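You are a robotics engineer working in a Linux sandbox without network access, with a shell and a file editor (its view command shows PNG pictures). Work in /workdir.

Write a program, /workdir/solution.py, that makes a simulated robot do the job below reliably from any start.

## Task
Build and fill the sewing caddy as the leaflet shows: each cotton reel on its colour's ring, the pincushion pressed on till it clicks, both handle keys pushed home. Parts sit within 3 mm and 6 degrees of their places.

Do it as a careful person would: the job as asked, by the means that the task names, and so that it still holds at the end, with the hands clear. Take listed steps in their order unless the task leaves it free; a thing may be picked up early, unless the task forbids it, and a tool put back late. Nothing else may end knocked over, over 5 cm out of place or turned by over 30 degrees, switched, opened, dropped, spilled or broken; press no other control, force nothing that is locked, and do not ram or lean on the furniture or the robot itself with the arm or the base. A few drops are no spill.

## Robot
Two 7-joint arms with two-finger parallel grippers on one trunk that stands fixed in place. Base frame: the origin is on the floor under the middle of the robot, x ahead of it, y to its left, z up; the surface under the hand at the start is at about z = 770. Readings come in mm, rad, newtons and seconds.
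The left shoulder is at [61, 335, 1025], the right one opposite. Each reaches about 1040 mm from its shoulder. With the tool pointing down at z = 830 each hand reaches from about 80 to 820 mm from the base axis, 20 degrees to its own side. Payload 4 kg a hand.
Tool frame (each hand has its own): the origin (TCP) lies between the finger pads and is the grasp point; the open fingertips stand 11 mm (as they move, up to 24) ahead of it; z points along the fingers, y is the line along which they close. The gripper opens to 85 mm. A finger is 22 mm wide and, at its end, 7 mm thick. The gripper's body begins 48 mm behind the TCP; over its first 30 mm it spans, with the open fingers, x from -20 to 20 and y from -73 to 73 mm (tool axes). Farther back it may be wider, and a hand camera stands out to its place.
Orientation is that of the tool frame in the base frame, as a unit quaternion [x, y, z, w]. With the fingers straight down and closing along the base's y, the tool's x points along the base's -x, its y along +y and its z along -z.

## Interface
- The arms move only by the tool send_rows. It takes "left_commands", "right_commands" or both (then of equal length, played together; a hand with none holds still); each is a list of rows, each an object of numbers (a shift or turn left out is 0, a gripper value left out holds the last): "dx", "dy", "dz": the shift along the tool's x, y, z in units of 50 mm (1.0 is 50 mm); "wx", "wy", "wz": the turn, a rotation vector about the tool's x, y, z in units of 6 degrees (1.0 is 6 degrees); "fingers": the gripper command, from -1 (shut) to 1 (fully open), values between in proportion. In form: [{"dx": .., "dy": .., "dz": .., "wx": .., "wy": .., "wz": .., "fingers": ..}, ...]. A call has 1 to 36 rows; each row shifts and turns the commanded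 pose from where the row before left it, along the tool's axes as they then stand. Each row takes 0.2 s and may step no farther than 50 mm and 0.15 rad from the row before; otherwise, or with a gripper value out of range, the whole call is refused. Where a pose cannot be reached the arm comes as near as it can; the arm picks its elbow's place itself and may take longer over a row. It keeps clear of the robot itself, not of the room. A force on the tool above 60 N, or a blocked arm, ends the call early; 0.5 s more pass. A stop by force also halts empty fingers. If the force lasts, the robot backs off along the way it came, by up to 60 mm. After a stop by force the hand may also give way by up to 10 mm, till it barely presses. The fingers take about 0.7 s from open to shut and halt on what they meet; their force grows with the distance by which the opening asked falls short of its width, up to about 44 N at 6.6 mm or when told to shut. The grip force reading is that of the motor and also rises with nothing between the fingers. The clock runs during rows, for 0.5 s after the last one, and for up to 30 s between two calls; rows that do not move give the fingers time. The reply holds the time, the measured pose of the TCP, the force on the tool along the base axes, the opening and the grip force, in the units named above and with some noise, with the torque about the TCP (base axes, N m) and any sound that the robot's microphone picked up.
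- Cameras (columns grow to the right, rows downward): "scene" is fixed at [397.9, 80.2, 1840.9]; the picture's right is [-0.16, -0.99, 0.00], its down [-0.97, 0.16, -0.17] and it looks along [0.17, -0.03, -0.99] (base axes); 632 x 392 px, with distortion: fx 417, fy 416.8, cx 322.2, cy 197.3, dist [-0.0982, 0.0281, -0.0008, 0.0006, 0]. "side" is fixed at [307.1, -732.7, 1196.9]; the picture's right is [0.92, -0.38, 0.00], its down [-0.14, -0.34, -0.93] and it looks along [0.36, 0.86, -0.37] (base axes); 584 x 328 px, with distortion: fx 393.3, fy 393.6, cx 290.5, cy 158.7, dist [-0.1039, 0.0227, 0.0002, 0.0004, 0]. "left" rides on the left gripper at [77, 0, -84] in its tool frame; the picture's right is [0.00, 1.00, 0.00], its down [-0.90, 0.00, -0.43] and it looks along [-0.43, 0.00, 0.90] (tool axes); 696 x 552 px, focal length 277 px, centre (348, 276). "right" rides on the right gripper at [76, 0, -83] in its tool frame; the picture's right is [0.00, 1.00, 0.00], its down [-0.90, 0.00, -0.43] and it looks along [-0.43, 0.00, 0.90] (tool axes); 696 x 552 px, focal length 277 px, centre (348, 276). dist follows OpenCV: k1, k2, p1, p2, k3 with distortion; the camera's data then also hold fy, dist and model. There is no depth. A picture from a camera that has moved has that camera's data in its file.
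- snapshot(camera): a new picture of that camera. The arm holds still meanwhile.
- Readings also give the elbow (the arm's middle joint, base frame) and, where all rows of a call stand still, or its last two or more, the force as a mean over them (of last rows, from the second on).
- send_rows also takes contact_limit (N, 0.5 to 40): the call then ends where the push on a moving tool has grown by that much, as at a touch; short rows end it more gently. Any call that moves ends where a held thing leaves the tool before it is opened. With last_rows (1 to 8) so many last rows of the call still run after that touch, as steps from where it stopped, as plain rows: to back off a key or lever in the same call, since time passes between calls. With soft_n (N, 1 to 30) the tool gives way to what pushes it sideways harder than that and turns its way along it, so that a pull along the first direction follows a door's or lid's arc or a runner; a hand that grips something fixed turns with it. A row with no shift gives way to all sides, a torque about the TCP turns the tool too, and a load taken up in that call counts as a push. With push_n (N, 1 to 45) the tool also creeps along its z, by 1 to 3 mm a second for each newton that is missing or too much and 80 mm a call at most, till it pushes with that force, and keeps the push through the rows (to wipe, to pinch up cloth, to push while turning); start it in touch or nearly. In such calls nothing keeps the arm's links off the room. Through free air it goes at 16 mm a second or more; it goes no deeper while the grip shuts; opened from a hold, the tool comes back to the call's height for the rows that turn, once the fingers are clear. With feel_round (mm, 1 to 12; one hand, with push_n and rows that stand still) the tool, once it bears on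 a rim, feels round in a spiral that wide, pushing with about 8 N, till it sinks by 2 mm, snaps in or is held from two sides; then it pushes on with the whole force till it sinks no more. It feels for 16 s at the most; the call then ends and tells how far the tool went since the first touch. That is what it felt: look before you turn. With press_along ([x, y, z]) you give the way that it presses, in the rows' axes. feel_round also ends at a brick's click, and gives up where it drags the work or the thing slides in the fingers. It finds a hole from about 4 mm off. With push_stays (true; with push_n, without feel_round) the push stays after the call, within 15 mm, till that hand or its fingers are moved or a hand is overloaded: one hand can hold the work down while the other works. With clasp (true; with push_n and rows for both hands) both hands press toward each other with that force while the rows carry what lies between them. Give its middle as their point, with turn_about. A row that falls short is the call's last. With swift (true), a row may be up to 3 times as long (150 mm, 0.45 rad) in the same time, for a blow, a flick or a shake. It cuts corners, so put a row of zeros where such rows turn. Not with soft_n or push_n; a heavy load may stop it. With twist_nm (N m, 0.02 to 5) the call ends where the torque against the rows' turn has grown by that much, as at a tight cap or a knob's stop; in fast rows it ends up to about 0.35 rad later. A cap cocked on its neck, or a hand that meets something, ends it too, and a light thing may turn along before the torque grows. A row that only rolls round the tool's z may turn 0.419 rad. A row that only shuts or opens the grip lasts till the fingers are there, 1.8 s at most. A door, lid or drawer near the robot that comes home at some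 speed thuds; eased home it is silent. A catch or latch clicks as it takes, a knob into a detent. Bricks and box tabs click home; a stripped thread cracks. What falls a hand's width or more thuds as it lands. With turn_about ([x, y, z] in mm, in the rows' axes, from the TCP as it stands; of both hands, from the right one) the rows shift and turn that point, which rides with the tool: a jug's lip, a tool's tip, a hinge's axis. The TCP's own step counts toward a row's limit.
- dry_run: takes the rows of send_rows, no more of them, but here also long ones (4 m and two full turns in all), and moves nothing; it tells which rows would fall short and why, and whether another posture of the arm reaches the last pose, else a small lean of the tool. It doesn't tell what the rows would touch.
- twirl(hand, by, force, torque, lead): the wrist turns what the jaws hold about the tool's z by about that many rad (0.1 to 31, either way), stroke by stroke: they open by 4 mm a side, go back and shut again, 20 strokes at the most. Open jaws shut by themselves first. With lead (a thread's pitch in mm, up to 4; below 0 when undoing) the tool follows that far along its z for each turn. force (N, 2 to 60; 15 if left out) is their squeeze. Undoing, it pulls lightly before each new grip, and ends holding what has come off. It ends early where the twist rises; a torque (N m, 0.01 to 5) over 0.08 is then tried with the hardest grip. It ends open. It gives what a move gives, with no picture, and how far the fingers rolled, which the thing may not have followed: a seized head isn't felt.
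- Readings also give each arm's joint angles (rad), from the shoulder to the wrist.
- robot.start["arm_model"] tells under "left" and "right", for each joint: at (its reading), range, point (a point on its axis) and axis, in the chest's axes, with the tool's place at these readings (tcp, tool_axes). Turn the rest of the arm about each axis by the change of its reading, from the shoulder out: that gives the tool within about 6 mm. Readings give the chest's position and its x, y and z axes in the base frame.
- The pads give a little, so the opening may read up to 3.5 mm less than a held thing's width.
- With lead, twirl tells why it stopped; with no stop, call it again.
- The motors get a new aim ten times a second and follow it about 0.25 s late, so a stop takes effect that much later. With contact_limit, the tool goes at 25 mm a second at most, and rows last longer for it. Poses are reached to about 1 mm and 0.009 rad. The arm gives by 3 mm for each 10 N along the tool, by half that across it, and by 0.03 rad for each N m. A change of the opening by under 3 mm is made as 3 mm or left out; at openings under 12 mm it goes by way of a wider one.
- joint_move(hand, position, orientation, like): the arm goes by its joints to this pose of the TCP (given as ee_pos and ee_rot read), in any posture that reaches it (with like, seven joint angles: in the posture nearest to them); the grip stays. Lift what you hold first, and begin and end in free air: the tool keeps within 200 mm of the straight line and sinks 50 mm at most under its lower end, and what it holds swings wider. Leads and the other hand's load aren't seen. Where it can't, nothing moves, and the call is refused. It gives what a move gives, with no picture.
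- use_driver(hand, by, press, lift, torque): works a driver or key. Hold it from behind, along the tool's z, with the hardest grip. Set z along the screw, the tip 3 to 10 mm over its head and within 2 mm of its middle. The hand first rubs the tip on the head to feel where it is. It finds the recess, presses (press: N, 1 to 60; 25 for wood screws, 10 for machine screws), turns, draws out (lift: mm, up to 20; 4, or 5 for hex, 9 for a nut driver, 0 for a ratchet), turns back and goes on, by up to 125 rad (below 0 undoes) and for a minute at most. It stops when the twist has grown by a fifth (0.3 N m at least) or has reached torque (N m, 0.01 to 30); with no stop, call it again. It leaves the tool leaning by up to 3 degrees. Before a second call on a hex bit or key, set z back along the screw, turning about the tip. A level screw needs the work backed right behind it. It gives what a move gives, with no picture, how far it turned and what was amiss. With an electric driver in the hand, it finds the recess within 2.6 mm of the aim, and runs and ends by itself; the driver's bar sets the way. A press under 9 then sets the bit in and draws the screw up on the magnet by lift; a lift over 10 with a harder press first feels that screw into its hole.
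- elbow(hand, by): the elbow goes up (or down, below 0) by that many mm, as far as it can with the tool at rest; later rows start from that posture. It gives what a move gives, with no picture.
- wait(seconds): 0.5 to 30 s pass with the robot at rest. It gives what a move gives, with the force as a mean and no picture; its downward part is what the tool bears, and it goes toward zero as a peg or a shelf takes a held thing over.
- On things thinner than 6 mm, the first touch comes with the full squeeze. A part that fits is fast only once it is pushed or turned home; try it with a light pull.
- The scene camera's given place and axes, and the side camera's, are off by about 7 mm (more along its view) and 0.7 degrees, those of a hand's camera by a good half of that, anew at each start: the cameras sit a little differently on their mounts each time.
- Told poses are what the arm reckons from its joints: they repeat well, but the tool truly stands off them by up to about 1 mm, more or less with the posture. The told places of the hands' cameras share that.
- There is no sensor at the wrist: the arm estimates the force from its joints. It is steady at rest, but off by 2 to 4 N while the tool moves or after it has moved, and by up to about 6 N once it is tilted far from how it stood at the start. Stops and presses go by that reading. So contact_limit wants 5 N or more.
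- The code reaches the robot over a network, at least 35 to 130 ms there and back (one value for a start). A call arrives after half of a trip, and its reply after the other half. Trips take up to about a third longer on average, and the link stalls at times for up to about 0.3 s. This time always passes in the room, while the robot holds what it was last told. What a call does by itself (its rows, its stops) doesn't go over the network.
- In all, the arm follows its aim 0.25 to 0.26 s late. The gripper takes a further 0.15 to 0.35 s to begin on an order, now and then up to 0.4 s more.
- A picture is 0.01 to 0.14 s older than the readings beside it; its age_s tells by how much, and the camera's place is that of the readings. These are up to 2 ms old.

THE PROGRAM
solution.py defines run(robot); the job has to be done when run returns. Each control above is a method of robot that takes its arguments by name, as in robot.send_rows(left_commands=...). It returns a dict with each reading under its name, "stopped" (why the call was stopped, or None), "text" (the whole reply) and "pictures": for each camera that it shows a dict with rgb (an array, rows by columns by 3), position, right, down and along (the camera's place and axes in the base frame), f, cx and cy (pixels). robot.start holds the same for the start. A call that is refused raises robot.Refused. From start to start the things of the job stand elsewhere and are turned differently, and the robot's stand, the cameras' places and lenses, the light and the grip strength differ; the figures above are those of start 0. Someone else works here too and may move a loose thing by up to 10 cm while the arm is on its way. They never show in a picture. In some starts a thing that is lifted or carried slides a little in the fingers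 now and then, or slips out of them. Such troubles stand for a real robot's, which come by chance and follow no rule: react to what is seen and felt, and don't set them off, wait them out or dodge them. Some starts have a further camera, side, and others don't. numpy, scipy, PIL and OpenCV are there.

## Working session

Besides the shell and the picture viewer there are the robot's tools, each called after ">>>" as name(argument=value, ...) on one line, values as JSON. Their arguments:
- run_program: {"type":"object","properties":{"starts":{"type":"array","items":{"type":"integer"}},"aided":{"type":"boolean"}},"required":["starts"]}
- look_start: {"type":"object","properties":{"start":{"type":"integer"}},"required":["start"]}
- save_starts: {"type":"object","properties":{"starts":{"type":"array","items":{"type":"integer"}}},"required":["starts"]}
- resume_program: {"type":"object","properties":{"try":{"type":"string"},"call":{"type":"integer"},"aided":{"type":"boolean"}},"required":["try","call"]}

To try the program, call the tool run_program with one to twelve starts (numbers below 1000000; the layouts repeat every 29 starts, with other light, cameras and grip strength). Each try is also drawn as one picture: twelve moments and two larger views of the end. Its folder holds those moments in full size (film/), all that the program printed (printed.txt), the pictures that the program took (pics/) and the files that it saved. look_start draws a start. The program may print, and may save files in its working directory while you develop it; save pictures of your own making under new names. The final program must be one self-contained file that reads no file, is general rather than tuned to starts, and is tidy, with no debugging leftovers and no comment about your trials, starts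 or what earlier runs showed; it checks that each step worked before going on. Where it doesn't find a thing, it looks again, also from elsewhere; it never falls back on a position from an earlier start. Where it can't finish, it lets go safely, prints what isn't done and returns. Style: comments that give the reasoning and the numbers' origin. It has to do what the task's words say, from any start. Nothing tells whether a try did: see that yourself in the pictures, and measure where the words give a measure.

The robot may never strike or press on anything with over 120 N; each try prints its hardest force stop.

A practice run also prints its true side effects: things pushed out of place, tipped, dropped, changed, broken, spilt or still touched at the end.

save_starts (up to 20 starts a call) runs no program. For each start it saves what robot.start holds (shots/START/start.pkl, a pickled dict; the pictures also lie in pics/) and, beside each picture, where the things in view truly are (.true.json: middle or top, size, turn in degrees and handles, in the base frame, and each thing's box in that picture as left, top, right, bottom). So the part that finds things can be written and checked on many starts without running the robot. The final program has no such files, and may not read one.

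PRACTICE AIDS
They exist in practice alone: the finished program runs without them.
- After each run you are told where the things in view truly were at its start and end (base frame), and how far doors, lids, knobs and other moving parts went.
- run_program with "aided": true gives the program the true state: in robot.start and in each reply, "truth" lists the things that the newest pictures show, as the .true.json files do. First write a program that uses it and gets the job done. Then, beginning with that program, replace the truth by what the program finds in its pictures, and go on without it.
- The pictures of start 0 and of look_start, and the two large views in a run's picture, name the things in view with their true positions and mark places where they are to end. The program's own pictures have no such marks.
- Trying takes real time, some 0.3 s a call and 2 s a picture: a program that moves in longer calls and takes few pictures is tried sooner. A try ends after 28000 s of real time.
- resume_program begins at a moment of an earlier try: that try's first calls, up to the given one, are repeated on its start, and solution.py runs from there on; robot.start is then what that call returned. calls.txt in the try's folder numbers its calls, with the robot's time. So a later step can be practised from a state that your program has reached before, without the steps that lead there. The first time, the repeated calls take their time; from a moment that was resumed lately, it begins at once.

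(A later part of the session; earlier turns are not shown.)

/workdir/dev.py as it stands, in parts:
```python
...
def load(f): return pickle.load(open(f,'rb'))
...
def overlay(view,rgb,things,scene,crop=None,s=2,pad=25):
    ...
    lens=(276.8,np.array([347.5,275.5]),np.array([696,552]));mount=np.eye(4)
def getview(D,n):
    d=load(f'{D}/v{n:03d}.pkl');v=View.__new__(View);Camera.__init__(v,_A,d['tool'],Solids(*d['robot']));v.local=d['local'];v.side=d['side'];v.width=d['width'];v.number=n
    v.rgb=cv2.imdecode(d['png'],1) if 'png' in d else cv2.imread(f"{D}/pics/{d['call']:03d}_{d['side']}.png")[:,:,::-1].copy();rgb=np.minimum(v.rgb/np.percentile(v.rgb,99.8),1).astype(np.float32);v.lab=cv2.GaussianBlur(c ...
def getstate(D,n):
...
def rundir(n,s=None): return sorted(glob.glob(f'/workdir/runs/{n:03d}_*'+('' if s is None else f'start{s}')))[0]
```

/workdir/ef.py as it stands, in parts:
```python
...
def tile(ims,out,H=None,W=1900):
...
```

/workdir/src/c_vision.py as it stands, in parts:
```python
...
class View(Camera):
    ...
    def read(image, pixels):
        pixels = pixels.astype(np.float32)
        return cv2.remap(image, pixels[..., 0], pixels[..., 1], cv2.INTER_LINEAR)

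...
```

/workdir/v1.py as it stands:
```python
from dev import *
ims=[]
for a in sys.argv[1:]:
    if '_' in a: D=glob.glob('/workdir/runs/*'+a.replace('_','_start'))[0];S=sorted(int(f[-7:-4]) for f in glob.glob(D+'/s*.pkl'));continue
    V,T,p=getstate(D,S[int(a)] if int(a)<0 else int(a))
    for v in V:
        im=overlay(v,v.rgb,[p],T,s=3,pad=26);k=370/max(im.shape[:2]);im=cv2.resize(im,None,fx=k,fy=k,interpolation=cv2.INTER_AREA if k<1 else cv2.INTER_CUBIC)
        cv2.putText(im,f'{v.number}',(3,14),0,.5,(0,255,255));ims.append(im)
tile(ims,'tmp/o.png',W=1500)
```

```bash
cd /workdir && W=250 ./L 13 33 'calib|line_up' | cut -c1-135 | head -30; python v1.py 013_33 105
```

```text
14:calibrate left [-3.11 -0.85 -2.87  0.08  0.06  0.11] [0.9  0.91 0.88] (650.10 25.94 800.12 | 40.63 -0.01 0.11)
22:calibrate right [ 1.1  -1.11  2.02  0.06 -0.47  0.19] [0.9  0.91 0.86] (650.07 26.33 803.97 | 40.59 -0.01 0.15)
53:line_up divider base (650.85 25.80 800.50 | 40.59 0.09 0.10) [0.79/416, 0.49/501] held (-1.08 0.18 0.04 | -0.33 -0.20 0.08)  [0.74/3
88:line_up divider base (650.61 25.93 800.38 | 40.80 0.09 0.14) [0.85/437, 0.44/503] held (-1.67 1.29 0.09 | 0.40 0.06 -0.04)  [0.93/38
120:line_up ribbon spool base (650.34 27.28 804.50 | 40.48 -0.09 0.06) [0.82/229, 0.89/547] held (0.14 -0.67 0.48 | 0.51 -0.01 0.00)  [
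148:line_up thimble base (650.39 26.81 804.27 | 40.44 -0.16 -0.07) [0.85/363, 0.91/581] held (-0.60 0.10 0.29 | -0.49 -0.00 -0.03)  [0.
178:line_up pincushion base (650.88 26.37 804.15 | 40.56 0.04 0.16) [0.86/384, 0.93/406] held (-0.09 0.74 0.11 | 3.48 0.00 -0.02)  [0.5
210:line_up pin base (649.67 27.14 804.32 | 40.55 -0.01 0.06) [0.89/190, 0.84/638] held (-8.96 20.15 -0.03 | -0.06 0.00 0.01) SLID [0.0
214:line_up pin base (649.64 27.14 804.34 | 40.53 -0.08 0.05) [0.88/197, 0.84/669] held (0.11 0.05 -0.03 | 0.21 -0.01 -0.01)  [0.00/0, 
244:line_up pin base (650.06 27.14 804.11 | 40.58 -0.10 0.11) [0.89/302, 0.84/641] held (-0.02 -0.01 0.02 | 0.28 0.00 0.01)  [0.00/0, 0
276:line_up pin base (649.89 26.44 804.28 | 40.52 0.02 0.03) [0.90/407, 0.85/653] held (-0.26 -0.05 0.37 | -0.17 0.04 0.20)  [0.67/10, 
308:line_up pin base (650.08 26.26 804.26 | 40.55 -0.01 -0.04) [0.95/415, 0.91/640] held (0.28 0.05 0.22 | 0.04 0.02 0.11)  [0.53/10, 0
339:line_up pin base (650.18 26.64 804.50 | 40.62 0.03 0.02) [0.94/421, 0.92/655] held (0.12 0.03 0.02 | 0.86 0.01 0.03)  [0.55/4, 0.87
371:line_up reel base (650.16 27.43 804.41 | 40.60 -0.06 0.00) [0.87/232, 0.90/641] held (0.08 -1.07 0.53 | 0.12 -0.01 -0.02)  [0.69/45
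402:line_up reel base (649.88 26.79 804.47 | 40.63 -0.09 0.11) [0.90/326, 0.81/640] held (0.54 -1.02 0.58 | 0.45 -0.02 -0.08)  [0.77/71
431:line_up reel base (649.84 27.04 803.98 | 40.65 -0.08 0.11) [0.86/358, 0.79/600] held (0.24 -0.75 0.58 | 0.15 -0.00 -0.03)  [0.78/76
461:line_up reel base (650.29 26.20 804.25 | 40.57 -0.03 0.02) [0.90/375, 0.89/511] held (0.23 -0.39 0.53 | 0.25 -0.07 -0.38)  [0.74/84
491:line_up reel base (650.23 26.65 804.48 | 40.62 -0.04 0.01) [0.93/319, 0.89/540] held (-1.20 8.62 0.55 | 1.34 -0.02 -0.15) SLID [0.7
495:line_up reel base (650.24 26.34 804.70 | 40.54 -0.07 0.00) [0.93/334, 0.87/550] held (-0.06 0.05 0.12 | -0.08 -0.03 -0.15)  [0.73/8
527:line_up upright base (651.26 25.04 800.79 | 40.52 -0.11 0.07) [0.86/269, 0.29/243] held (4.11 -5.11 -0.06 | 0.58 0.11 0.67) SLID [0
531:line_up upright base (651.31 25.29 800.94 | 40.80 -0.09 0.10) [0.83/291, 0.32/244] held (-0.80 -0.29 0.13 | -0.01 0.10 0.15)  [0.45
590:line_up upright base (651.54 22.31 800.92 | 40.52 -0.24 0.09) [0.87/271, 0.63/216] held (-1.29 4.20 -0.28 | -0.70 0.15 0.22) SLID [
629:line_up upright base (651.27 21.94 800.53 | 40.44 0.06 0.10) [0.83/340, 0.57/349] held (0.17 -0.52 0.23 | 0.30 0.07 -0.18)  [0.59/1
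668:line_up upright base (650.78 22.47 800.06 | 40.55 -0.15 0.22) [0.85/352, 0.48/348] held (-0.24 -0.30 0.03 | 0.72 0.11 0.06)  [0.40/
752:line_up upright base (649.70 24.59 800.54 | 39.97 -0.03 0.10) [0.88/347, 0.57/346] held (-1.54 4.91 0.44 | 0.08 0.29 0.14) SLID [0.
789:line_up upright base (649.38 24.47 800.54 | 39.93 -0.13 0.15) [0.84/352, 0.45/350] held (0.83 -1.41 0.14 | 0.87 -0.00 -0.18)  [0.47[ WARN:0@0.566] global loadsave.cpp:275 findDecoder imread_('/workdir/runs/013_start33/pics/356_left.png'): can't open/read file: check file path/integrity
Traceback (most recent call last):
  File "/workdir/v1.py", line 5, in <module>
    V,T,p=getstate(D,S[int(a)] if int(a)<0 else int(a))
          ~~~~~~~~^^^^^^^^^^^^^^^^^^^^^^^^^^^^^^^^^^^^^
  File "/workdir/dev.py", line 30, in getstate
    for k,l in d['views']: v=getview(D,k);v.local=l;V.append(v)
                             ~~~~~~~^^^^^
  File "/workdir/dev.py", line 27, in getview
    v.rgb=cv2.imdecode(d['png'],1) if 'png' in d else cv2.imread(f"{D}/pics/{d['call']:03d}_{d['side']}.png")[:,:,::-1].copy();rgb=np.minimum(v.rgb/np.percentile(v.rgb,99.8),1).astype(np.float32);v.lab=cv2.GaussianBlur(cv2.cvtColor(rgb,cv2.COLOR_RGB2Lab),(0,0),.6);return v
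                                                      ~~~~~~~~~~~~~~~~~~~~~~~~~~~~~~~~~~~~~~~~~~~~~~~~~~~~~~~^^^^^^^^^^
TypeError: 'NoneType' object is not subscriptable
```

```bash
cd /workdir && cat > v3.py <<'E'
# v3.py RUN_START state... : whole-picture overlays of the base (and the part)
from dev import *
ims=[]
for a in sys.argv[1:]:
    if '_' in a: D=glob.glob('/workdir/runs/*'+a.replace('_','_start'))[0];continue
    V,T,p=getstate(D,int(a))
    for v in V:
        im=overlay(v,v.rgb,T,T,crop=(0,552,0,696),s=1);cv2.putText(im,f'{v.number}',(3,14),0,.5,(0,255,255));ims.append(im)
tile(ims,'tmp/o.png',W=1400)
E
python v3.py 013_33 105
```

```text
[ WARN:0@0.375] global loadsave.cpp:275 findDecoder imread_('/workdir/runs/013_start33/pics/356_left.png'): can't open/read file: check file path/integrity
Traceback (most recent call last):
  File "/workdir/v3.py", line 6, in <module>
    V,T,p=getstate(D,int(a))
          ~~~~~~~~^^^^^^^^^^
  File "/workdir/dev.py", line 30, in getstate
    for k,l in d['views']: v=getview(D,k);v.local=l;V.append(v)
                             ~~~~~~~^^^^^
  File "/workdir/dev.py", line 27, in getview
    v.rgb=cv2.imdecode(d['png'],1) if 'png' in d else cv2.imread(f"{D}/pics/{d['call']:03d}_{d['side']}.png")[:,:,::-1].copy();rgb=np.minimum(v.rgb/np.percentile(v.rgb,99.8),1).astype(np.float32);v.lab=cv2.GaussianBlur(cv2.cvtColor(rgb,cv2.COLOR_RGB2Lab),(0,0),.6);return v
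                                                      ~~~~~~~~~~~~~~~~~~~~~~~~~~~~~~~~~~~~~~~~~~~~~~~~~~~~~~~^^^^^^^^^^
TypeError: 'NoneType' object is not subscriptable
```

View /workdir/tmp/o.png

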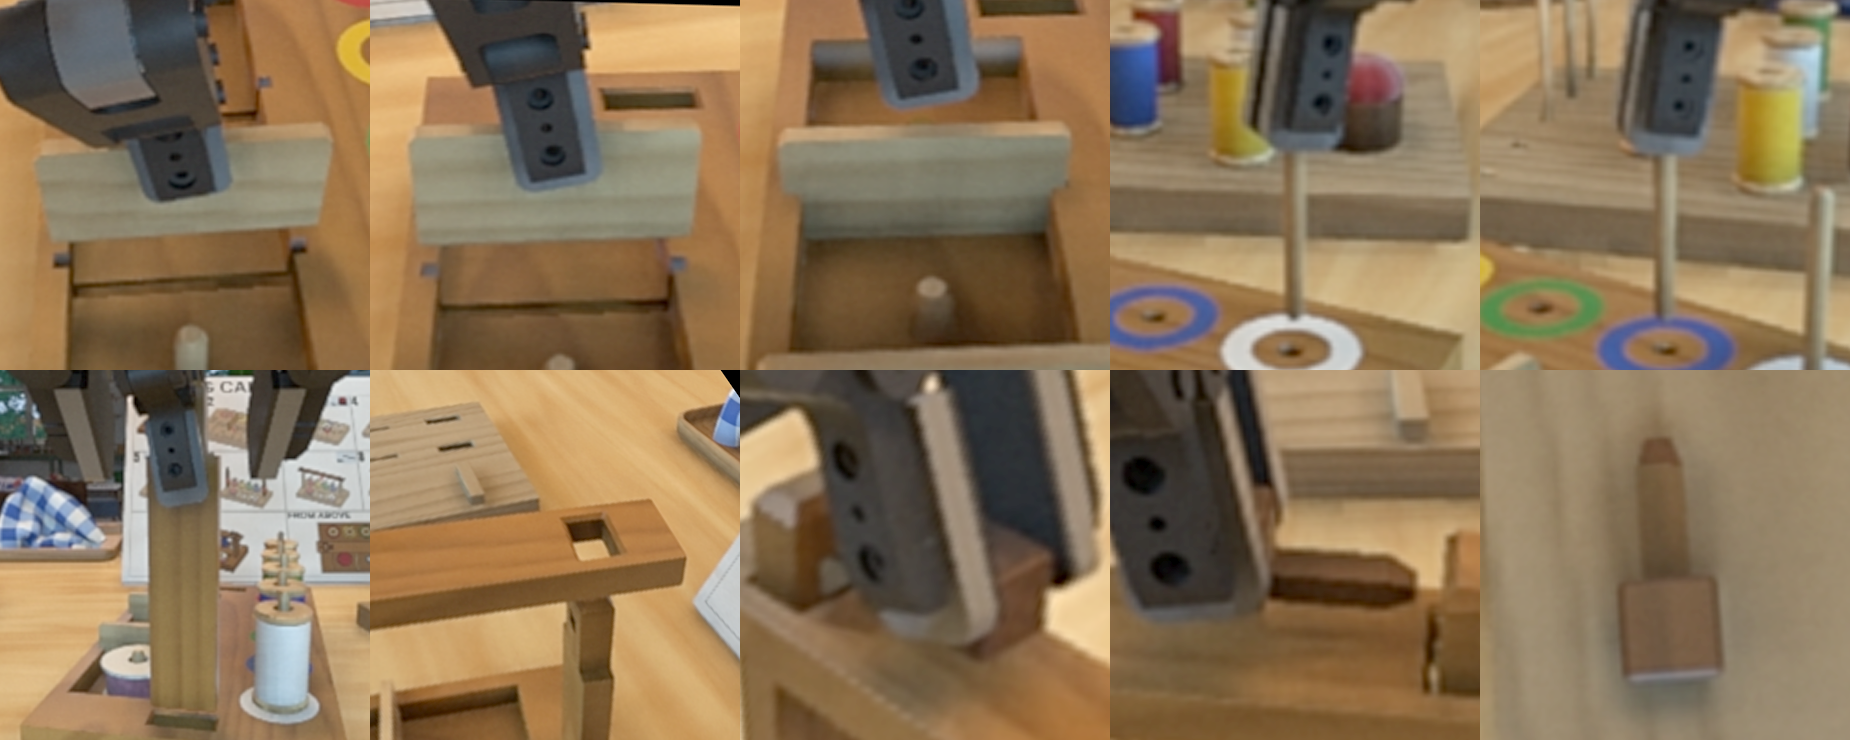

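```bash
cd /workdir && ls runs/013_start33/pics | wc -l; ls runs/013_start33/pics | head -100 | tr '\n' ' '; ls runs/013_start33 | grep -v '^[vs][0-9]' | tr '\n' ' '; du -sh runs/013_start33; ./R 13 33 1 22 | cut -c1-150
```

```text
348
000_left.json 000_left.png 000_right.json 000_right.png 000_scene.json 000_scene.png 000_side.json 000_side.png 005_right.json 005_right.png 008_left.json 008_left.png 010_left.json 010_left.png 013_left.json 013_left.png 015_left.json 015_left.png 019_right.json 019_right.png 022_right.json 022_right.png 024_right.json 024_right.png 027_left.json 027_left.png 029_left.json 029_left.png 031_left.json 031_left.png 044_left.json 044_left.png 045_right.json 045_right.png 058_right.json 058_right.png 059_left.json 059_left.png 061_left.json 061_left.png 064_left.json 064_left.png 074_left.json 074_left.png 075_right.json 075_right.png 084_right.json 084_right.png 085_left.json 085_left.png 087_right.json 087_right.png 090_right.json 090_right.png 101_right.json 101_right.png 102_left.json 102_left.png 110_left.json 110_left.png 111_right.json 111_right.png 114_right.json 114_right.png 116_right.json 116_right.png 123_right.json 123_right.png 124_left.json 124_left.png 132_left.json 132_left.png 133_right.json 133_right.png 135_right.json 135_right.png 137_right.json 137_right.png 145_right.json 145_right.png 146_left.json 146_left.png 155_left.json 155_left.png 156_right.json 156_right.png 158_right.json 158_right.png 161_right.json 161_right.png 170_right.json 170_right.png 171_left.json 171_left.png 173_right.json 173_right.png 174_left.json 174_left.png 183_left.json 183_left.png calls.txt film film.png log.txt pics printed.txt solution.py x377.pkl x397.pkl x415.pkl x445.pkl x474.pkl x531.pkl x559.pkl 103M	runs/013_start33
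 . 1 l 18 [ 449.3 96.5 1073. ] err [-0.2 0. -0.1] 0.11 F [ 0. 0.6 -0.5] w 85.1 0.2 room 50 elb 2 q [ 1.4 -0. 1.4 0.2] t 4.2 3 
 . 2 r 18 [ 406.1 -215.9 1108.9] err [-0.1 0. -0.2] 0.33 F [ 1.5 -0.4 0.4] w 85.1 0.0 room 45 elb 46 q [1.5 0.1 1.5 0.2] t 8.4 6 
 . 3 r 10 [ 439.4 -230. 1080.1] err [-0.7 0. 0.1] 0.37 F [ 0.7 -0.2 0.4] w 85.1 0.0 room 109 elb 57 q [ 2. 0. 0.8 -0.3] t 11.1 8 
 view 0 right
 . 5 l 10 [ 439.4 229.6 1080.9] err [-0.5 -0.4 0.9] 0.29 F [ 0.6 -2. 1.1] w 85.1 0.0 room 110 elb 9 q [ 2. 0.3 0.8 -0.6] t 14.0 13 
 view 1 left
hunt base 0.89/717 (651.79 23.49 797.19 | 40.81 -0.05 0.06)
 . 7 l 8 [ 569.9 -18.7 1015.4] err [-0.7 -0. -1.7] 0.43 F [ 1.2 0. -0.3] w 85.1 0.0 room 53 elb 3 q [ 0.9 0.2 1.4 -1.2] t 17.4 19 
 view 2 left
 . 9 l 9 [ 595.8 53.1 1077.2] err [-0.2 0.4 0.6] 0.39 F [ 1. -0.8 -0.4] w 85.1 0.0 room 36 elb 29 q [ 0.8 0.1 1.6 -0.1] t 20.0 21 
 view 3 left
 . 11 l 10 [ 648. 114.3 1017.4] err [ 0.1 -0.6 0.3] 0.35 F [ 0.4 -0.5 0.3] w 85.1 0.1 room 46 elb 62 q [0.8 0.2 1.5 1.1] t 22.8 26 
 view 4 left
calibrate left [-3.11 -0.85 -2.87 0.08 0.06 0.11] [0.9 0.91 0.88] (650.10 25.94 800.12 | 40.63 -0.01 0.11)
 . 13 l 13 [ 429.3 389.7 1038.9] err [-0.6 -0.2 -1.1] 0.33 F [-0.3 -0.5 0.4] w 85.1 0.1 room 98 elb 6 q [ 1.9 -0.1 1. 0.2] t 26.3 31 
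 . 14 r 14 [ 645.4 -65.4 1019.6] err [ 1. -0.7 -0.5] 0.10 F [0.1 1. 1.1] w 85.1 0.0 room 41 elb 95 q [0.8 0.4 1.5 0.9] t 29.8 34 
 view 5 right
 . 16 r 9 [ 596.8 -6.2 1079.5] err [-0.3 0.5 -0.1] 0.18 F [1.1 0.1 0. ] w 85.1 0.1 room 21 elb 57 q [ 0.6 0.4 1.7 -0.2] t 32.4 37 
 view 6 right
 . 18 r 10 [ 570.5 68.8 1020.4] err [ 0.2 -0.6 0.3] 0.20 F [-0.3 0.1 -0.9] w 85.1 0.2 room 30 elb 38 q [ 0.7 0.4 1.6 -1.4] t 35.3 41 
 view 7 right
calibrate right [ 1.1 -1.11 2.02 0.06 -0.47 0.19] [0.9 0.91 0.86] (650.07 26.33 803.97 | 40.59 -0.01 0.15)
```

```bash
cd /workdir && head -16 runs/013_start33/calls.txt; head -8 runs/013_start34/calls.txt; ls runs/013_start34/pics | head -20 | tr '\n' ' '; ls runs/012_start29/pics | head -20 | tr '\n' ' '; cat runs/013_start33/pics/005_right.json | head -30 | tr -d ' \n'; ls runs/013_start33/v*.pkl | wc -l;  ls runs/013_start33/pics/*.png | wc -l
```

```text
1 4.2 s send_rows
2 8.4 s send_rows
3 11.1 s send_rows
4 11.2 s snapshot
5 14.0 s send_rows
6 14.1 s snapshot
7 17.4 s send_rows
8 17.5 s snapshot
9 20.0 s send_rows
10 20.1 s snapshot
11 22.8 s send_rows
12 22.9 s snapshot
13 26.3 s send_rows
14 29.8 s send_rows
15 29.9 s snapshot
16 32.4 s send_rows
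1 4.0 s send_rows
2 8.2 s send_rows
3 10.8 s send_rows
4 10.8 s snapshot
5 13.8 s send_rows
6 13.8 s snapshot
7 17.8 s send_rows
8 17.9 s snapshot
000_left.json 000_left.png 000_right.json 000_right.png 000_scene.json 000_scene.png 000_side.json 000_side.png 005_right.json 005_right.png 008_left.json 008_left.png 010_left.json 010_left.png 013_left.json 013_left.png 015_left.json 015_left.png 019_right.json 019_right.png 000_left.json 000_left.png 000_right.json 000_right.png 000_scene.json 000_scene.png 000_side.json 000_side.png 005_right.json 005_right.png 008_left.json 008_left.png 010_left.json 010_left.png 013_left.json 013_left.png 015_left.json 015_left.png 018_left.json 018_left.png {"position":[462.2,-230.6,1191.6],"right":[0.0036,-1.0,-0.001],"down":[-0.9964,-0.0035,-0.0849],"along":[0.0849,0.0013,-0.9964],"f":276.8,"cx":348.0,"cy":276.0,"age_s":0.02}170
174
```

```bash
cd /workdir && python - <<'E'
s=open('dev.py').read()
s=s.replace('''cv2.imread(f"{D}/pics/{d['call']:03d}_{d['side']}.png")''','''cv2.imread(piclist(D)[n])''')
s=s.replace("def getview(D,n):","""def piclist(D): return sorted([f for f in glob.glob(D+'/pics/*.png') if f.endswith(('left.png','right.png')) and not f.split('/')[-1].startswith('000_')],key=lambda f:int(f.split('/')[-1].split('_')[0]))
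def getview(D,n):""")
open('dev.py','w').write(s)
E
python v3.py 013_33 105; for s in 33 34 35 36 37 38 39 40 41 42 43 44; do ./L 13 $s 'calib' | cut -d: -f2; done
```

```text
calibrate left [-3.11 -0.85 -2.87  0.08  0.06  0.11] [0.9  0.91 0.88] (650.10 25.94 800.12 | 40.63 -0.01 0.11)
calibrate right [ 1.1  -1.11  2.02  0.06 -0.47  0.19] [0.9  0.91 0.86] (650.07 26.33 803.97 | 40.59 -0.01 0.15)
calibrate left [ 0.6   1.08 -7.4  -0.13 -0.1   0.16] [0.78 0.81 0.8 ] (560.99 130.03 802.84 | -58.55 -0.06 0.20)
calibrate right [-0.38 -1.52 -2.33 -0.27  0.27 -0.21] [0.86 0.87 0.88] (561.84 129.84 805.22 | -58.36 -0.06 0.23)
calibrate left [-0.45  2.41 -5.53 -0.22 -0.41  0.09] [0.9  0.91 0.88] (554.51 61.99 803.89 | 16.71 -0.03 -0.10)
calibrate right [-1.06 -0.68  1.17  0.29 -0.11  0.25] [0.87 0.87 0.85] (554.82 60.88 805.44 | 15.96 -0.09 -0.06)
calibrate left [-0.54  0.15 -4.81  0.01  0.09  0.16] [0.85 0.87 0.86] (677.58 107.70 804.34 | 152.01 0.09 -0.05)
calibrate right [ 2.3  -0.91  1.71  0.09  0.02 -0.18] [0.77 0.79 0.84] (677.56 107.16 803.99 | 151.82 -0.00 -0.02)
calibrate left [-1.24 -2.41  2.74  0.26  0.16 -0.15] [0.88 0.89 0.89 0.87 0.9 ] (549.87 33.87 806.22 | 51.44 0.02 0.09)
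calibrate right [ 4.19  1.29  3.18 -0.35 -0.11  0.17] [0.85 0.88 0.86] (550.63 33.07 807.05 | 51.39 0.01 0.11)
calibrate left [ 3.63  3.28 -1.36  0.15  0.11  0.23] [0.85 0.85 0.85] (642.77 -18.94 807.31 | -14.54 -0.05 0.02)
calibrate right [-4.32 -3.57  3.46  0.16  0.01 -0.08] [0.86 0.86 0.87 0.89 0.87] (644.18 -19.41 806.40 | -14.32 -0.09 0.17)
calibrate left [-3.41 -1.51  2.33 -0.07  0.12 -0.59] [0.89 0.89 0.87 0.87 0.88] (560.24 12.89 806.39 | 77.98 -0.01 -0.04)
calibrate right [-3.38 -3.85 -8.92  0.01  0.07  0.3 ] [0.85 0.84 0.86] (559.71 12.72 805.46 | 77.45 0.03 0.04)
calibrate left [ 4.98  2.24  3.45  0.17 -0.04  0.02] [0.82 0.85 0.81 0.84 0.8 ] (564.41 12.68 805.61 | 69.18 -0.06 -0.14)
calibrate right [ 2.34 -2.91  1.14  0.   -0.29  0.15] [0.88 0.86 0.87] (563.28 12.20 805.94 | 68.80 -0.04 -0.03)
calibrate left [ 3.96 -1.45  5.79 -0.24  0.11  0.19] [0.87 0.87 0.9  0.85 0.88] (569.84 -44.95 806.42 | -73.37 0.00 0.20)
calibrate right [-0.35 -0.65 -9.26 -0.17  0.07  0.08] [0.9  0.86 0.88 0.87 0.9 ] (569.66 -45.80 805.05 | -73.29 -0.04 0.13)
calibrate left [-0.42  0.68 -1.5   0.13 -0.07 -0.09] [0.86 0.86 0.85] (638.54 -4.74 806.22 | 72.03 -0.04 0.18)
calibrate right [-0.65  0.69 -0.53  0.11  0.25  0.27] [0.79 0.8  0.78] (638.49 -5.77 807.50 | 71.82 -0.03 0.26)
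calibrate left [-3.25 -4.36 -0.29  0.06  0.13  0.54] [0.89 0.89 0.85] (693.12 -95.92 805.85 | -173.64 -0.05 0.13)
calibrate right [-2.31 -1.43 -4.77  0.12 -0.13 -0.11] [0.9  0.91 0.91] (693.73 -95.95 804.06 | -173.20 0.02 0.04)
calibrate left [-1.03 -3.95  0.05 -0.13  0.02  0.  ] [0.89 0.87 0.88] (678.63 84.32 803.60 | 68.75 -0.02 0.09)
calibrate right [-1.06 -3.19  3.54 -0.41  0.18  0.15] [0.88 0.89 0.83] (678.95 84.00 808.70 | 68.64 0.05 0.06)
```

View /workdir/tmp/o.png

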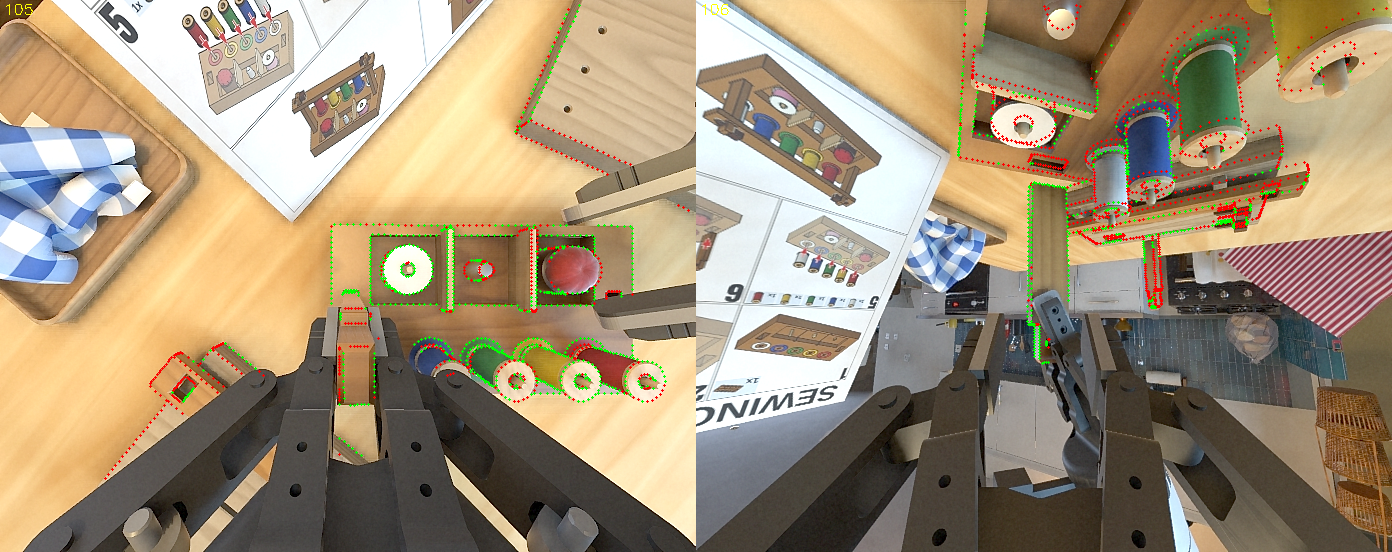

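```bash
cd /workdir && ./L 13 34 'TROUBLE|plan div' | head -14; ./R 13 34 33 62 | cut -c1-200
```

```text
32:plan divider left tilt 10 w 5 cost 0.9 head -16 
39:TROUBLE the left hand didn't get there: it fell short call 24
40:plan divider left tilt 25 w 5 cost 2.9 head -15 
53:TROUBLE the fingers closed to 0.0 mm on the divider call 32
55:plan divider left tilt 25 w 5 cost 2.9 head -15 
70:TROUBLE the fingers closed to 0.0 mm on the divider call 43
72:plan divider left tilt 25 w 5 cost 2.8 head -16 
85:TROUBLE the fingers closed to 0.0 mm on the divider call 52
87:plan divider left tilt 10 w 5 cost 3.9 head -15 
93:TROUBLE the left hand didn't get there: it fell short call 56
94:plan divider left tilt 25 w 5 cost 2.9 head -16 
109:TROUBLE the fingers closed to 0.0 mm on the divider call 66
111:plan divider left tilt 25 w 5 cost 2.8 head -15 
124:TROUBLE the fingers closed to 0.0 mm on the divider call 75
 . 22 l 9 [570.3 471.7 894.1] err [ 0.5 0.6 -0.4] 0.21 F [-0.2 -0.2 -1.3] w 14.8 0.0 room 113 elb 148 q [ 1.6 -0.8 1.1 1.2] t 45.9 59 
 view 9 left
review wood rack 0.76/136 (641.71 438.82 792.27 | -105.58 -0.00 -0.10)
review divider 0.90/56 (-10.12 -4.99 -12.01 | 0.21 -0.00 -0.00)
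review upright 0.28/22 (-70.28 85.73 -20.73 | 1.51 -0.25 -0.09)
 . 24 l 3 [616.2 457.2 867.3] err [-20.6 6.5 13. ] 0.08 F [-2.1 -2.1 -2.8] w 14.8 0.1 room 113 elb 124 q [ 1.5 -0.7 1. 1.1] t 47.1 61 ['left hand out of reach, approached as far as the arm can: row 2 
TROUBLE the left hand didn't get there: it fell short call 24
plan divider left tilt 25 w 5 cost 2.9 head -15 
 . 25 l 3 [546.3 476.4 872.1] err [-0.1 -0.5 0.4] 0.26 F [ 1.8 -1.2 -2.7] w 14.8 0.0 room 41 elb 154 q [ 1.9 -1.2 0.9 1.8] t 48.7 62 
 view 10 left
review wood rack 0.73/155 (642.69 438.59 792.46 | -105.66 0.08 -0.09)
review divider 0.89/66 (-10.08 -5.45 -12.02 | 0.13 -0.01 0.01)
 . 27 l 4 [633.4 451.4 854.7] err [ 0.3 -0.3 -0.6] 0.08 F [-0.1 0.4 -2.3] w 14.8 0.1 room 44 elb 138 q [ 1.7 -1.2 0.8 1.5] t 50.3 65 
 view 11 left
review wood rack 0.72/121 (642.74 438.75 792.94 | -105.59 0.07 -0.01)
review divider 0.91/64 (-10.02 -4.70 -12.04 | 0.15 -0.02 -0.00)
 . 29 l 3 c10 [633.4 451.6 850.7] err [-0.4 0. 17.5] 0.13 F [-1.3 0.2 -1.3] w 14.8 0.2 room 42 elb 139 q [ 1.7 -1.2 0.8 1.6] t 51.5 67 ['left hand out of reach, approached as far as the arm can: row 2
 . 30 l 3 c8 [633.5 451.6 850.9] err [-0.3 0. 21.7] 0.13 F [-1.3 0.3 -1.2] w 14.8 0.0 room 42 elb 139 q [ 1.7 -1.2 0.8 1.6] t 52.3 67 ['left hand out of reach, approached as far as the arm can: row 1 
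 . 31 l 1 [633.5 451.6 850.9] F [-1.3 0.2 -1.2] w 0.0 30.3 room 42 elb 139 q [ 1.7 -1.2 0.8 1.6] t 53.5 68 
 . 32 l 1 [633.5 451.6 850.9] F [-1.2 0.2 -1.2] w 14.8 0.1 room 42 elb 139 q [ 1.7 -1.2 0.8 1.6] t 54.6 70 
TROUBLE the fingers closed to 0.0 mm on the divider call 32
 . 33 l 3 c15 [632.7 451.1 880.8] err [-0.8 -0.5 -0.1] 0.00 F [ 0.6 -0.6 -3.7] w 14.8 0.1 room 55 elb 142 q [ 1.7 -1.1 0.9 1.5] t 56.4 72 
plan divider left tilt 25 w 5 cost 2.9 head -15 
 . 34 l 3 [548. 476.9 872.5] err [0.4 0.1 0.3] 0.13 F [ 1.1 -0.9 -1.3] w 14.8 0.1 room 42 elb 173 q [ 1.9 -1.3 1. 1.8] t 57.7 73 
 view 12 left
review wood rack 0.76/152 (642.40 438.36 792.60 | -105.68 0.04 -0.12)
review divider 0.89/69 (-10.10 -5.26 -12.05 | 0.22 -0.02 0.01)
 . 36 l 4 [633.4 452.3 854.3] err [ 0.4 0.9 -1.2] 0.47 F [-1.9 -1.3 -2.9] w 14.8 0.1 room 47 elb 140 q [ 1.7 -1.2 0.9 1.5] t 59.3 76 
 view 13 left
review wood rack 0.73/122 (642.89 438.82 792.90 | -105.70 -0.04 -0.07)
```

```bash
cd /workdir && cat runs/013_start*/log.txt | grep -o "\['[a-z]* hand out of reach.*" | sed -e 's/[0-9]\+\(\.[0-9]*\)\?/N/g' | cut -c1-260 | sort | uniq -c | sort -rn | head -12; grep -m3 'out of reach' runs/013_start34/log.txt | cut -c150-700; python - <<'E'
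import pickle
s=pickle.load(open('/workdir/shots/5/start.pkl','rb'))
print(s['arm_model']['left']); print(s['arm_model']['right']['range'])
E
```

```text
     64 ['left hand out of reach, approached as far as the arm can: row N (row N: joint N at its end (N is at the shoulder); short by N mm and N rad)']
     19 ['left hand out of reach, approached as far as the arm can: row N (row N: the arm would meet the other arm; short by N mm and N rad)']
     17 ['right hand out of reach, approached as far as the arm can: row N (row N: joint N at its end (N is at the shoulder); short by N mm and N rad)']
 hand out of reach, approached as far as the arm can: row 2 (row 2: the arm would meet the other arm; short by 25.0 mm and 0.0 rad)']
 t 51.5 67 ['left hand out of reach, approached as far as the arm can: row 2 (row 2: the arm would meet the other arm; short by 7.0 mm and 0.0 rad)']
t 52.3 67 ['left hand out of reach, approached as far as the arm can: row 1 (row 1: the arm would meet the other arm; short by 7.0 mm and 0.0 rad)']
{'at': [-0.3098, 0.60999, -1.08123, 1.37846, 0.53425, 1.46328, 2.39285], 'range': [[-3.05433, 3.05433], [-2.19911, 2.19911], [-3.05433, 3.05433], [0.03491, 2.53073], [-3.05433, 3.05433], [-2.04204, 2.04204], [-3.05433, 3.05433]], 'point': [[60.0, 330.0, -128.4], [58.4, 335.1, 0.0], [171.2, 377.9, 172.4], [282.5, 410.4, 348.1], [430.9, 265.2, 328.9], [508.0, 193.4, 317.5], [507.9, 193.4, 150.0]], 'axis': [[0.0, 0.0, -1.0], [-0.3048, 0.9524, 0.0], [0.5456, 0.1746, 0.8197], [0.5457, 0.6683, -0.5056], [0.7286, -0.6764, -0.1077], [0.6804, 0.7328, 0.0007], [0.0002, 0.0008, -1.0]], 'slides': [False, False, False, False, False, False, False], 'tcp': [507.9, 193.5, 8.0], 'tool_axes': [[-1.0, -0.0004, -0.0002], [-0.0004, 1.0, 0.0008], [0.0002, 0.0008, -1.0]]}
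[[-3.05433, 3.05433], [-2.19911, 2.19911], [-3.05433, 3.05433], [0.03491, 2.53073], [-3.05433, 3.05433], [-2.04204, 2.04204], [-3.05433, 3.05433]]
```

```bash
cd /workdir; cat kin.py; for s in 35 41 44; do grep 'out of reach' runs/013_start$s/log.txt | head -3 | sed 's/  */ /g' | cut -c1-420; done
```

```text
import numpy as np
from scipy.spatial.transform import Rotation as Rot
def rodr(a,t):
    K=np.array([[0,-a[2],a[1]],[a[2],0,-a[0]],[-a[1],a[0],0]])
    return np.eye(3)+np.sin(t)*K+(1-np.cos(t))*K@K
class Kin:
    def __init__(s,start,side):
        m=start['arm_model'][side];C=np.array(start['chest axes']).T;o=np.array(start['chest position'])
        s.q0=np.array(m['at']);s.lim=np.array(m['range']);s.pt=np.array(m['point'])@C.T+o
        s.ax=np.array(m['axis'])@C.T;s.ax/=np.linalg.norm(s.ax,axis=1)[:,None]
        s.tcp=C@np.array(m['tcp'])+o;s.R0=C@np.array(m['tool_axes']).T
    def fk(s,q):
        R=np.eye(3);t=np.zeros(3);P=[];A=[]
        for i in range(7):
            P.append(R@s.pt[i]+t);A.append(R@s.ax[i])
            Ri=rodr(s.ax[i],q[i]-s.q0[i]);t=t+R@(s.pt[i]-Ri@s.pt[i]);R=R@Ri
        return R@s.tcp+t,R@s.R0,np.array(P),np.array(A)
 . 396 r 30 [ 230.2 -22.7 1033.1] err [-324.9 56.4 74.6] 105.52 F [0.7 4.8 1.7] w 36.8 0.1 room 25 elb 25 q [ 1.9 0.8 1.4 -2.3] t 612.5 787 ["right hand out of reach, approached as far as the arm can: row 4 (row 4: the arm would meet the robot's body; short by 8.0 mm and 0.0 rad)"]
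 . 455 r 21 [410.2 -23.9 974.9] err [ -44.6 -324.4 127. ] 17.58 F [-0.7 0.1 -0.6] w 25.6 0.1 room 91 elb 230 q [ 1.9 1.2 1.3 -1.7] t 681.9 930 ['right hand out of reach, approached as far as the arm can: row 10 (row 10: joint 1 at its end (1 is at the shoulder); short by 25.0 mm and 0.035 rad)']
 . 456 r 9 [411.5 -23.3 976. ] err [ -21.2 -323.9 94.8] 17.57 F [-0.8 0.1 -1.3] w 25.6 0.1 room 93 elb 229 q [ 1.9 1.2 1.3 -1.7] t 683.1 932 ['right hand out of reach, approached as far as the arm can: row 1 (row 1: joint 1 at its end (1 is at the shoulder); short by 41.0 mm and 0.035 rad)']
 . 457 r 9 [412.9 -21.8 975.9] err [ 2.3 -322.5 61.4] 17.14 F [-0.7 -0.5 -1.2] w 25.6 0.0 room 91 elb 229 q [ 1.9 1.2 1.2 -1.7] t 684.4 934 ['right hand out of reach, approached as far as the arm can: row 1 (row 1: joint 1 at its end (1 is at the shoulder); short by 40.0 mm and 0.035 rad)']
 . 141 l 7 [602.3 -48.6 899.6] err [ 2. 12.2 -1.8] 1.72 F [-1.6 0.6 -1.2] w 16.5 0.0 room 54 elb 281 q [ 1.5 1.5 1.1 -0.8] t 251.2 328 ['left hand out of reach, approached as far as the arm can: row 6 (row 6: joint 1 at its end (1 is at the shoulder); short by 12.0 mm and 0.035 rad)']
 . 142 l 2 [600.5 -49.2 904.5] err [ 10.2 3.6 -34.8] 1.72 F [-2. -0.1 -2.4] w 16.5 0.0 room 56 elb 300 q [ 1.5 1.5 1.2 -0.8] t 252.2 329 ['left hand out of reach, approached as far as the arm can: row 1 (row 1: joint 1 at its end (1 is at the shoulder); short by 36.0 mm and 0.035 rad)']
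 . 143 l 3 [589.5 -44.6 950.7] err [ 9.2 0.2 -26.5] 0.67 F [-0.3 1.7 -2.1] w 16.5 0.0 room 80 elb 296 q [ 1.5 1.5 1.3 -0.8] t 253.4 330 ['left hand out of reach, approached as far as the arm can: row 2 (row 2: joint 1 at its end (1 is at the shoulder); short by 28.0 mm and 0.017 rad)']
```

```bash
cd /workdir && ./R 13 34 7 33 | grep '^ \.' | cut -c1-150; ./L 13 34 'TROUBLE|plan div|====' | sed -n 14,24p; ./R 13 34 128 150 | grep '^ \.' | cut -c1-150 | head; python - <<'E'
import cv2,glob
from dev import *
D=rundir(13,34); print(sorted(glob.glob(D+'/film/*')))
E
```

```text
 . 7 l 8 [ 489.3 81.2 1015.5] err [ 0. 0. -0.4] 0.11 F [-0.3 0.3 -1.5] w 85.1 0.0 room 74 elb 170 q [ 1.4 -0.5 1.3 -0.7] t 17.8 19 
 . 9 l 9 [ 509.2 154.1 1076.1] err [1.3 0.7 0.8] 0.03 F [-3.1 -2.2 -2.1] w 85.1 0.0 room 58 elb 109 q [ 1.3 -0.4 1.4 0.4] t 20.3 23 
 . 11 l 10 [ 551.7 218.9 1015.1] err [-0.7 -0.4 -0.8] 0.26 F [ 0.4 -1.7 -0.3] w 85.1 0.1 room 70 elb 91 q [ 1.4 -0.5 1.4 1.7] t 23.0 28 
 . 13 l 12 [ 429.8 389.2 1040.1] err [-0.1 -0.8 0.1] 0.06 F [-1.6 -0.1 -2.1] w 85.1 0.1 room 98 elb 32 q [ 1.9 -0.2 1. 0.4] t 26.4 31 
 . 14 r 16 [ 573.9 39.9 1022.6] err [ 1.5 -0.6 -0.3] 0.38 F [0.4 2. 0.6] w 85.1 0.0 room 48 elb 79 q [0.8 0.3 1.5 0.9] t 30.2 35 
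 . 16 r 9 [ 515.5 88.8 1082.3] err [0.3 0.1 0.1] 0.29 F [ 0.6 0.8 -1.5] w 85.1 0.1 room 27 elb 42 q [ 0.7 0.3 1.7 -0.1] t 32.7 38 
 . 18 r 10 [ 474.9 157.3 1022.9] err [-0.2 -0.2 0. ] 0.49 F [0.8 1.8 0.5] w 85.1 0.1 room 39 elb 16 q [ 0.7 0.3 1.5 -1.3] t 35.4 43 
 . 20 l 6 [ 490.9 436.7 1028.6] err [-0.7 0.3 0.4] 0.18 F [-1.3 0.3 -3.9] w 85.1 0.0 room 3 elb 6 q [ 2.2 -0.1 0.3 0.1] t 42.4 54 
 . 22 l 9 [570.3 471.7 894.1] err [ 0.5 0.6 -0.4] 0.21 F [-0.2 -0.2 -1.3] w 14.8 0.0 room 113 elb 148 q [ 1.6 -0.8 1.1 1.2] t 45.9 59 
111:plan divider left tilt 25 w 5 cost 2.8 head -15 
124:TROUBLE the fingers closed to 0.0 mm on the divider call 75
126:plan divider left tilt 25 w 5 cost 2.9 head -15 
139:TROUBLE the fingers closed to 0.0 mm on the divider call 84
140:===== divider
141:plan divider left tilt 10 w 5 cost 0.8 head -16 
143:TROUBLE the left hand didn't get there: it fell short call 85
144:plan divider left tilt 10 w 5 cost 0.8 head -16 
178:===== divider
179:plan divider left tilt 10 w 5 cost 0.9 head -15 
213:===== ribbon spool
 . 79 l 4 [633.8 450.6 854.8] err [ 0.5 -0.6 -0.5] 0.07 F [-1.8 0. -2.9] w 14.8 0.0 room 45 elb 142 q [ 1.7 -1.2 0.9 1.5] t 101.8 126 
 . 81 l 3 c10 [633.6 452.1 854.1] err [-0.1 0.5 21.3] 0.19 F [-0.7 0.3 -2.6] w 14.8 0.1 room 44 elb 142 q [ 1.7 -1.2 0.9 1.6] t 102.8 128 ['left hand 
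 . 82 l 3 c8 [633.6 451.9 854.1] err [-0.1 0.3 25.3] 0.19 F [-0.7 0.2 -2.6] w 14.8 0.1 room 44 elb 142 q [ 1.7 -1.2 0.9 1.6] t 103.5 128 ['left hand o
 . 83 l 1 [633.6 452. 854.1] F [-0.6 0.3 -2.5] w 0.0 30.5 room 44 elb 142 q [ 1.7 -1.2 0.9 1.6] t 104.7 130 
 . 84 l 1 [633.6 452. 854.1] F [-0.8 0.2 -2.6] w 14.8 0.1 room 44 elb 142 q [ 1.7 -1.2 0.9 1.6] t 105.8 130 
 . 85 l 4 [614. 483. 871.1] err [ 29. -46. -23.6] 9.09 F [-0.9 -1.2 -0.1] w 14.8 0.1 room 78 elb 153 q [ 1.6 -1. 1. 1.4] t 106.9 131 ['left hand out o
 . 86 l 3 [581.9 528.9 934.4] err [-0.6 -0.7 -0.2] 0.45 F [ 0.5 -1.8 -2.8] w 14.8 0.1 room 96 elb 173 q [ 1.4 -0.9 1.3 1.3] t 108.2 132 
 . 88 l 4 [653.3 507.9 853.7] err [ 0.3 -0.3 -1. ] 0.39 F [-2.1 0.9 -1.6] w 14.8 0.0 room 104 elb 176 q [ 1.3 -1. 1.2 1.2] t 109.8 135 
['/workdir/runs/013_start34/film/00_0s.png', '/workdir/runs/013_start34/film/01_42s.png', '/workdir/runs/013_start34/film/02_67s.png', '/workdir/runs/013_start34/film/03_102s.png', '/workdir/runs/013_start34/film/04_147s.png', '/workdir/runs/013_start34/film/05_206s.png', '/workdir/runs/013_start34/film/06_261s.png', '/workdir/runs/013_start34/film/07_367s.png', '/workdir/runs/013_start34/film/08_514s.png', '/workdir/runs/013_start34/film/09_669s.png', '/workdir/runs/013_start34/film/10_742s.png', '/workdir/runs/013_start34/film/11_852s.png']
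```

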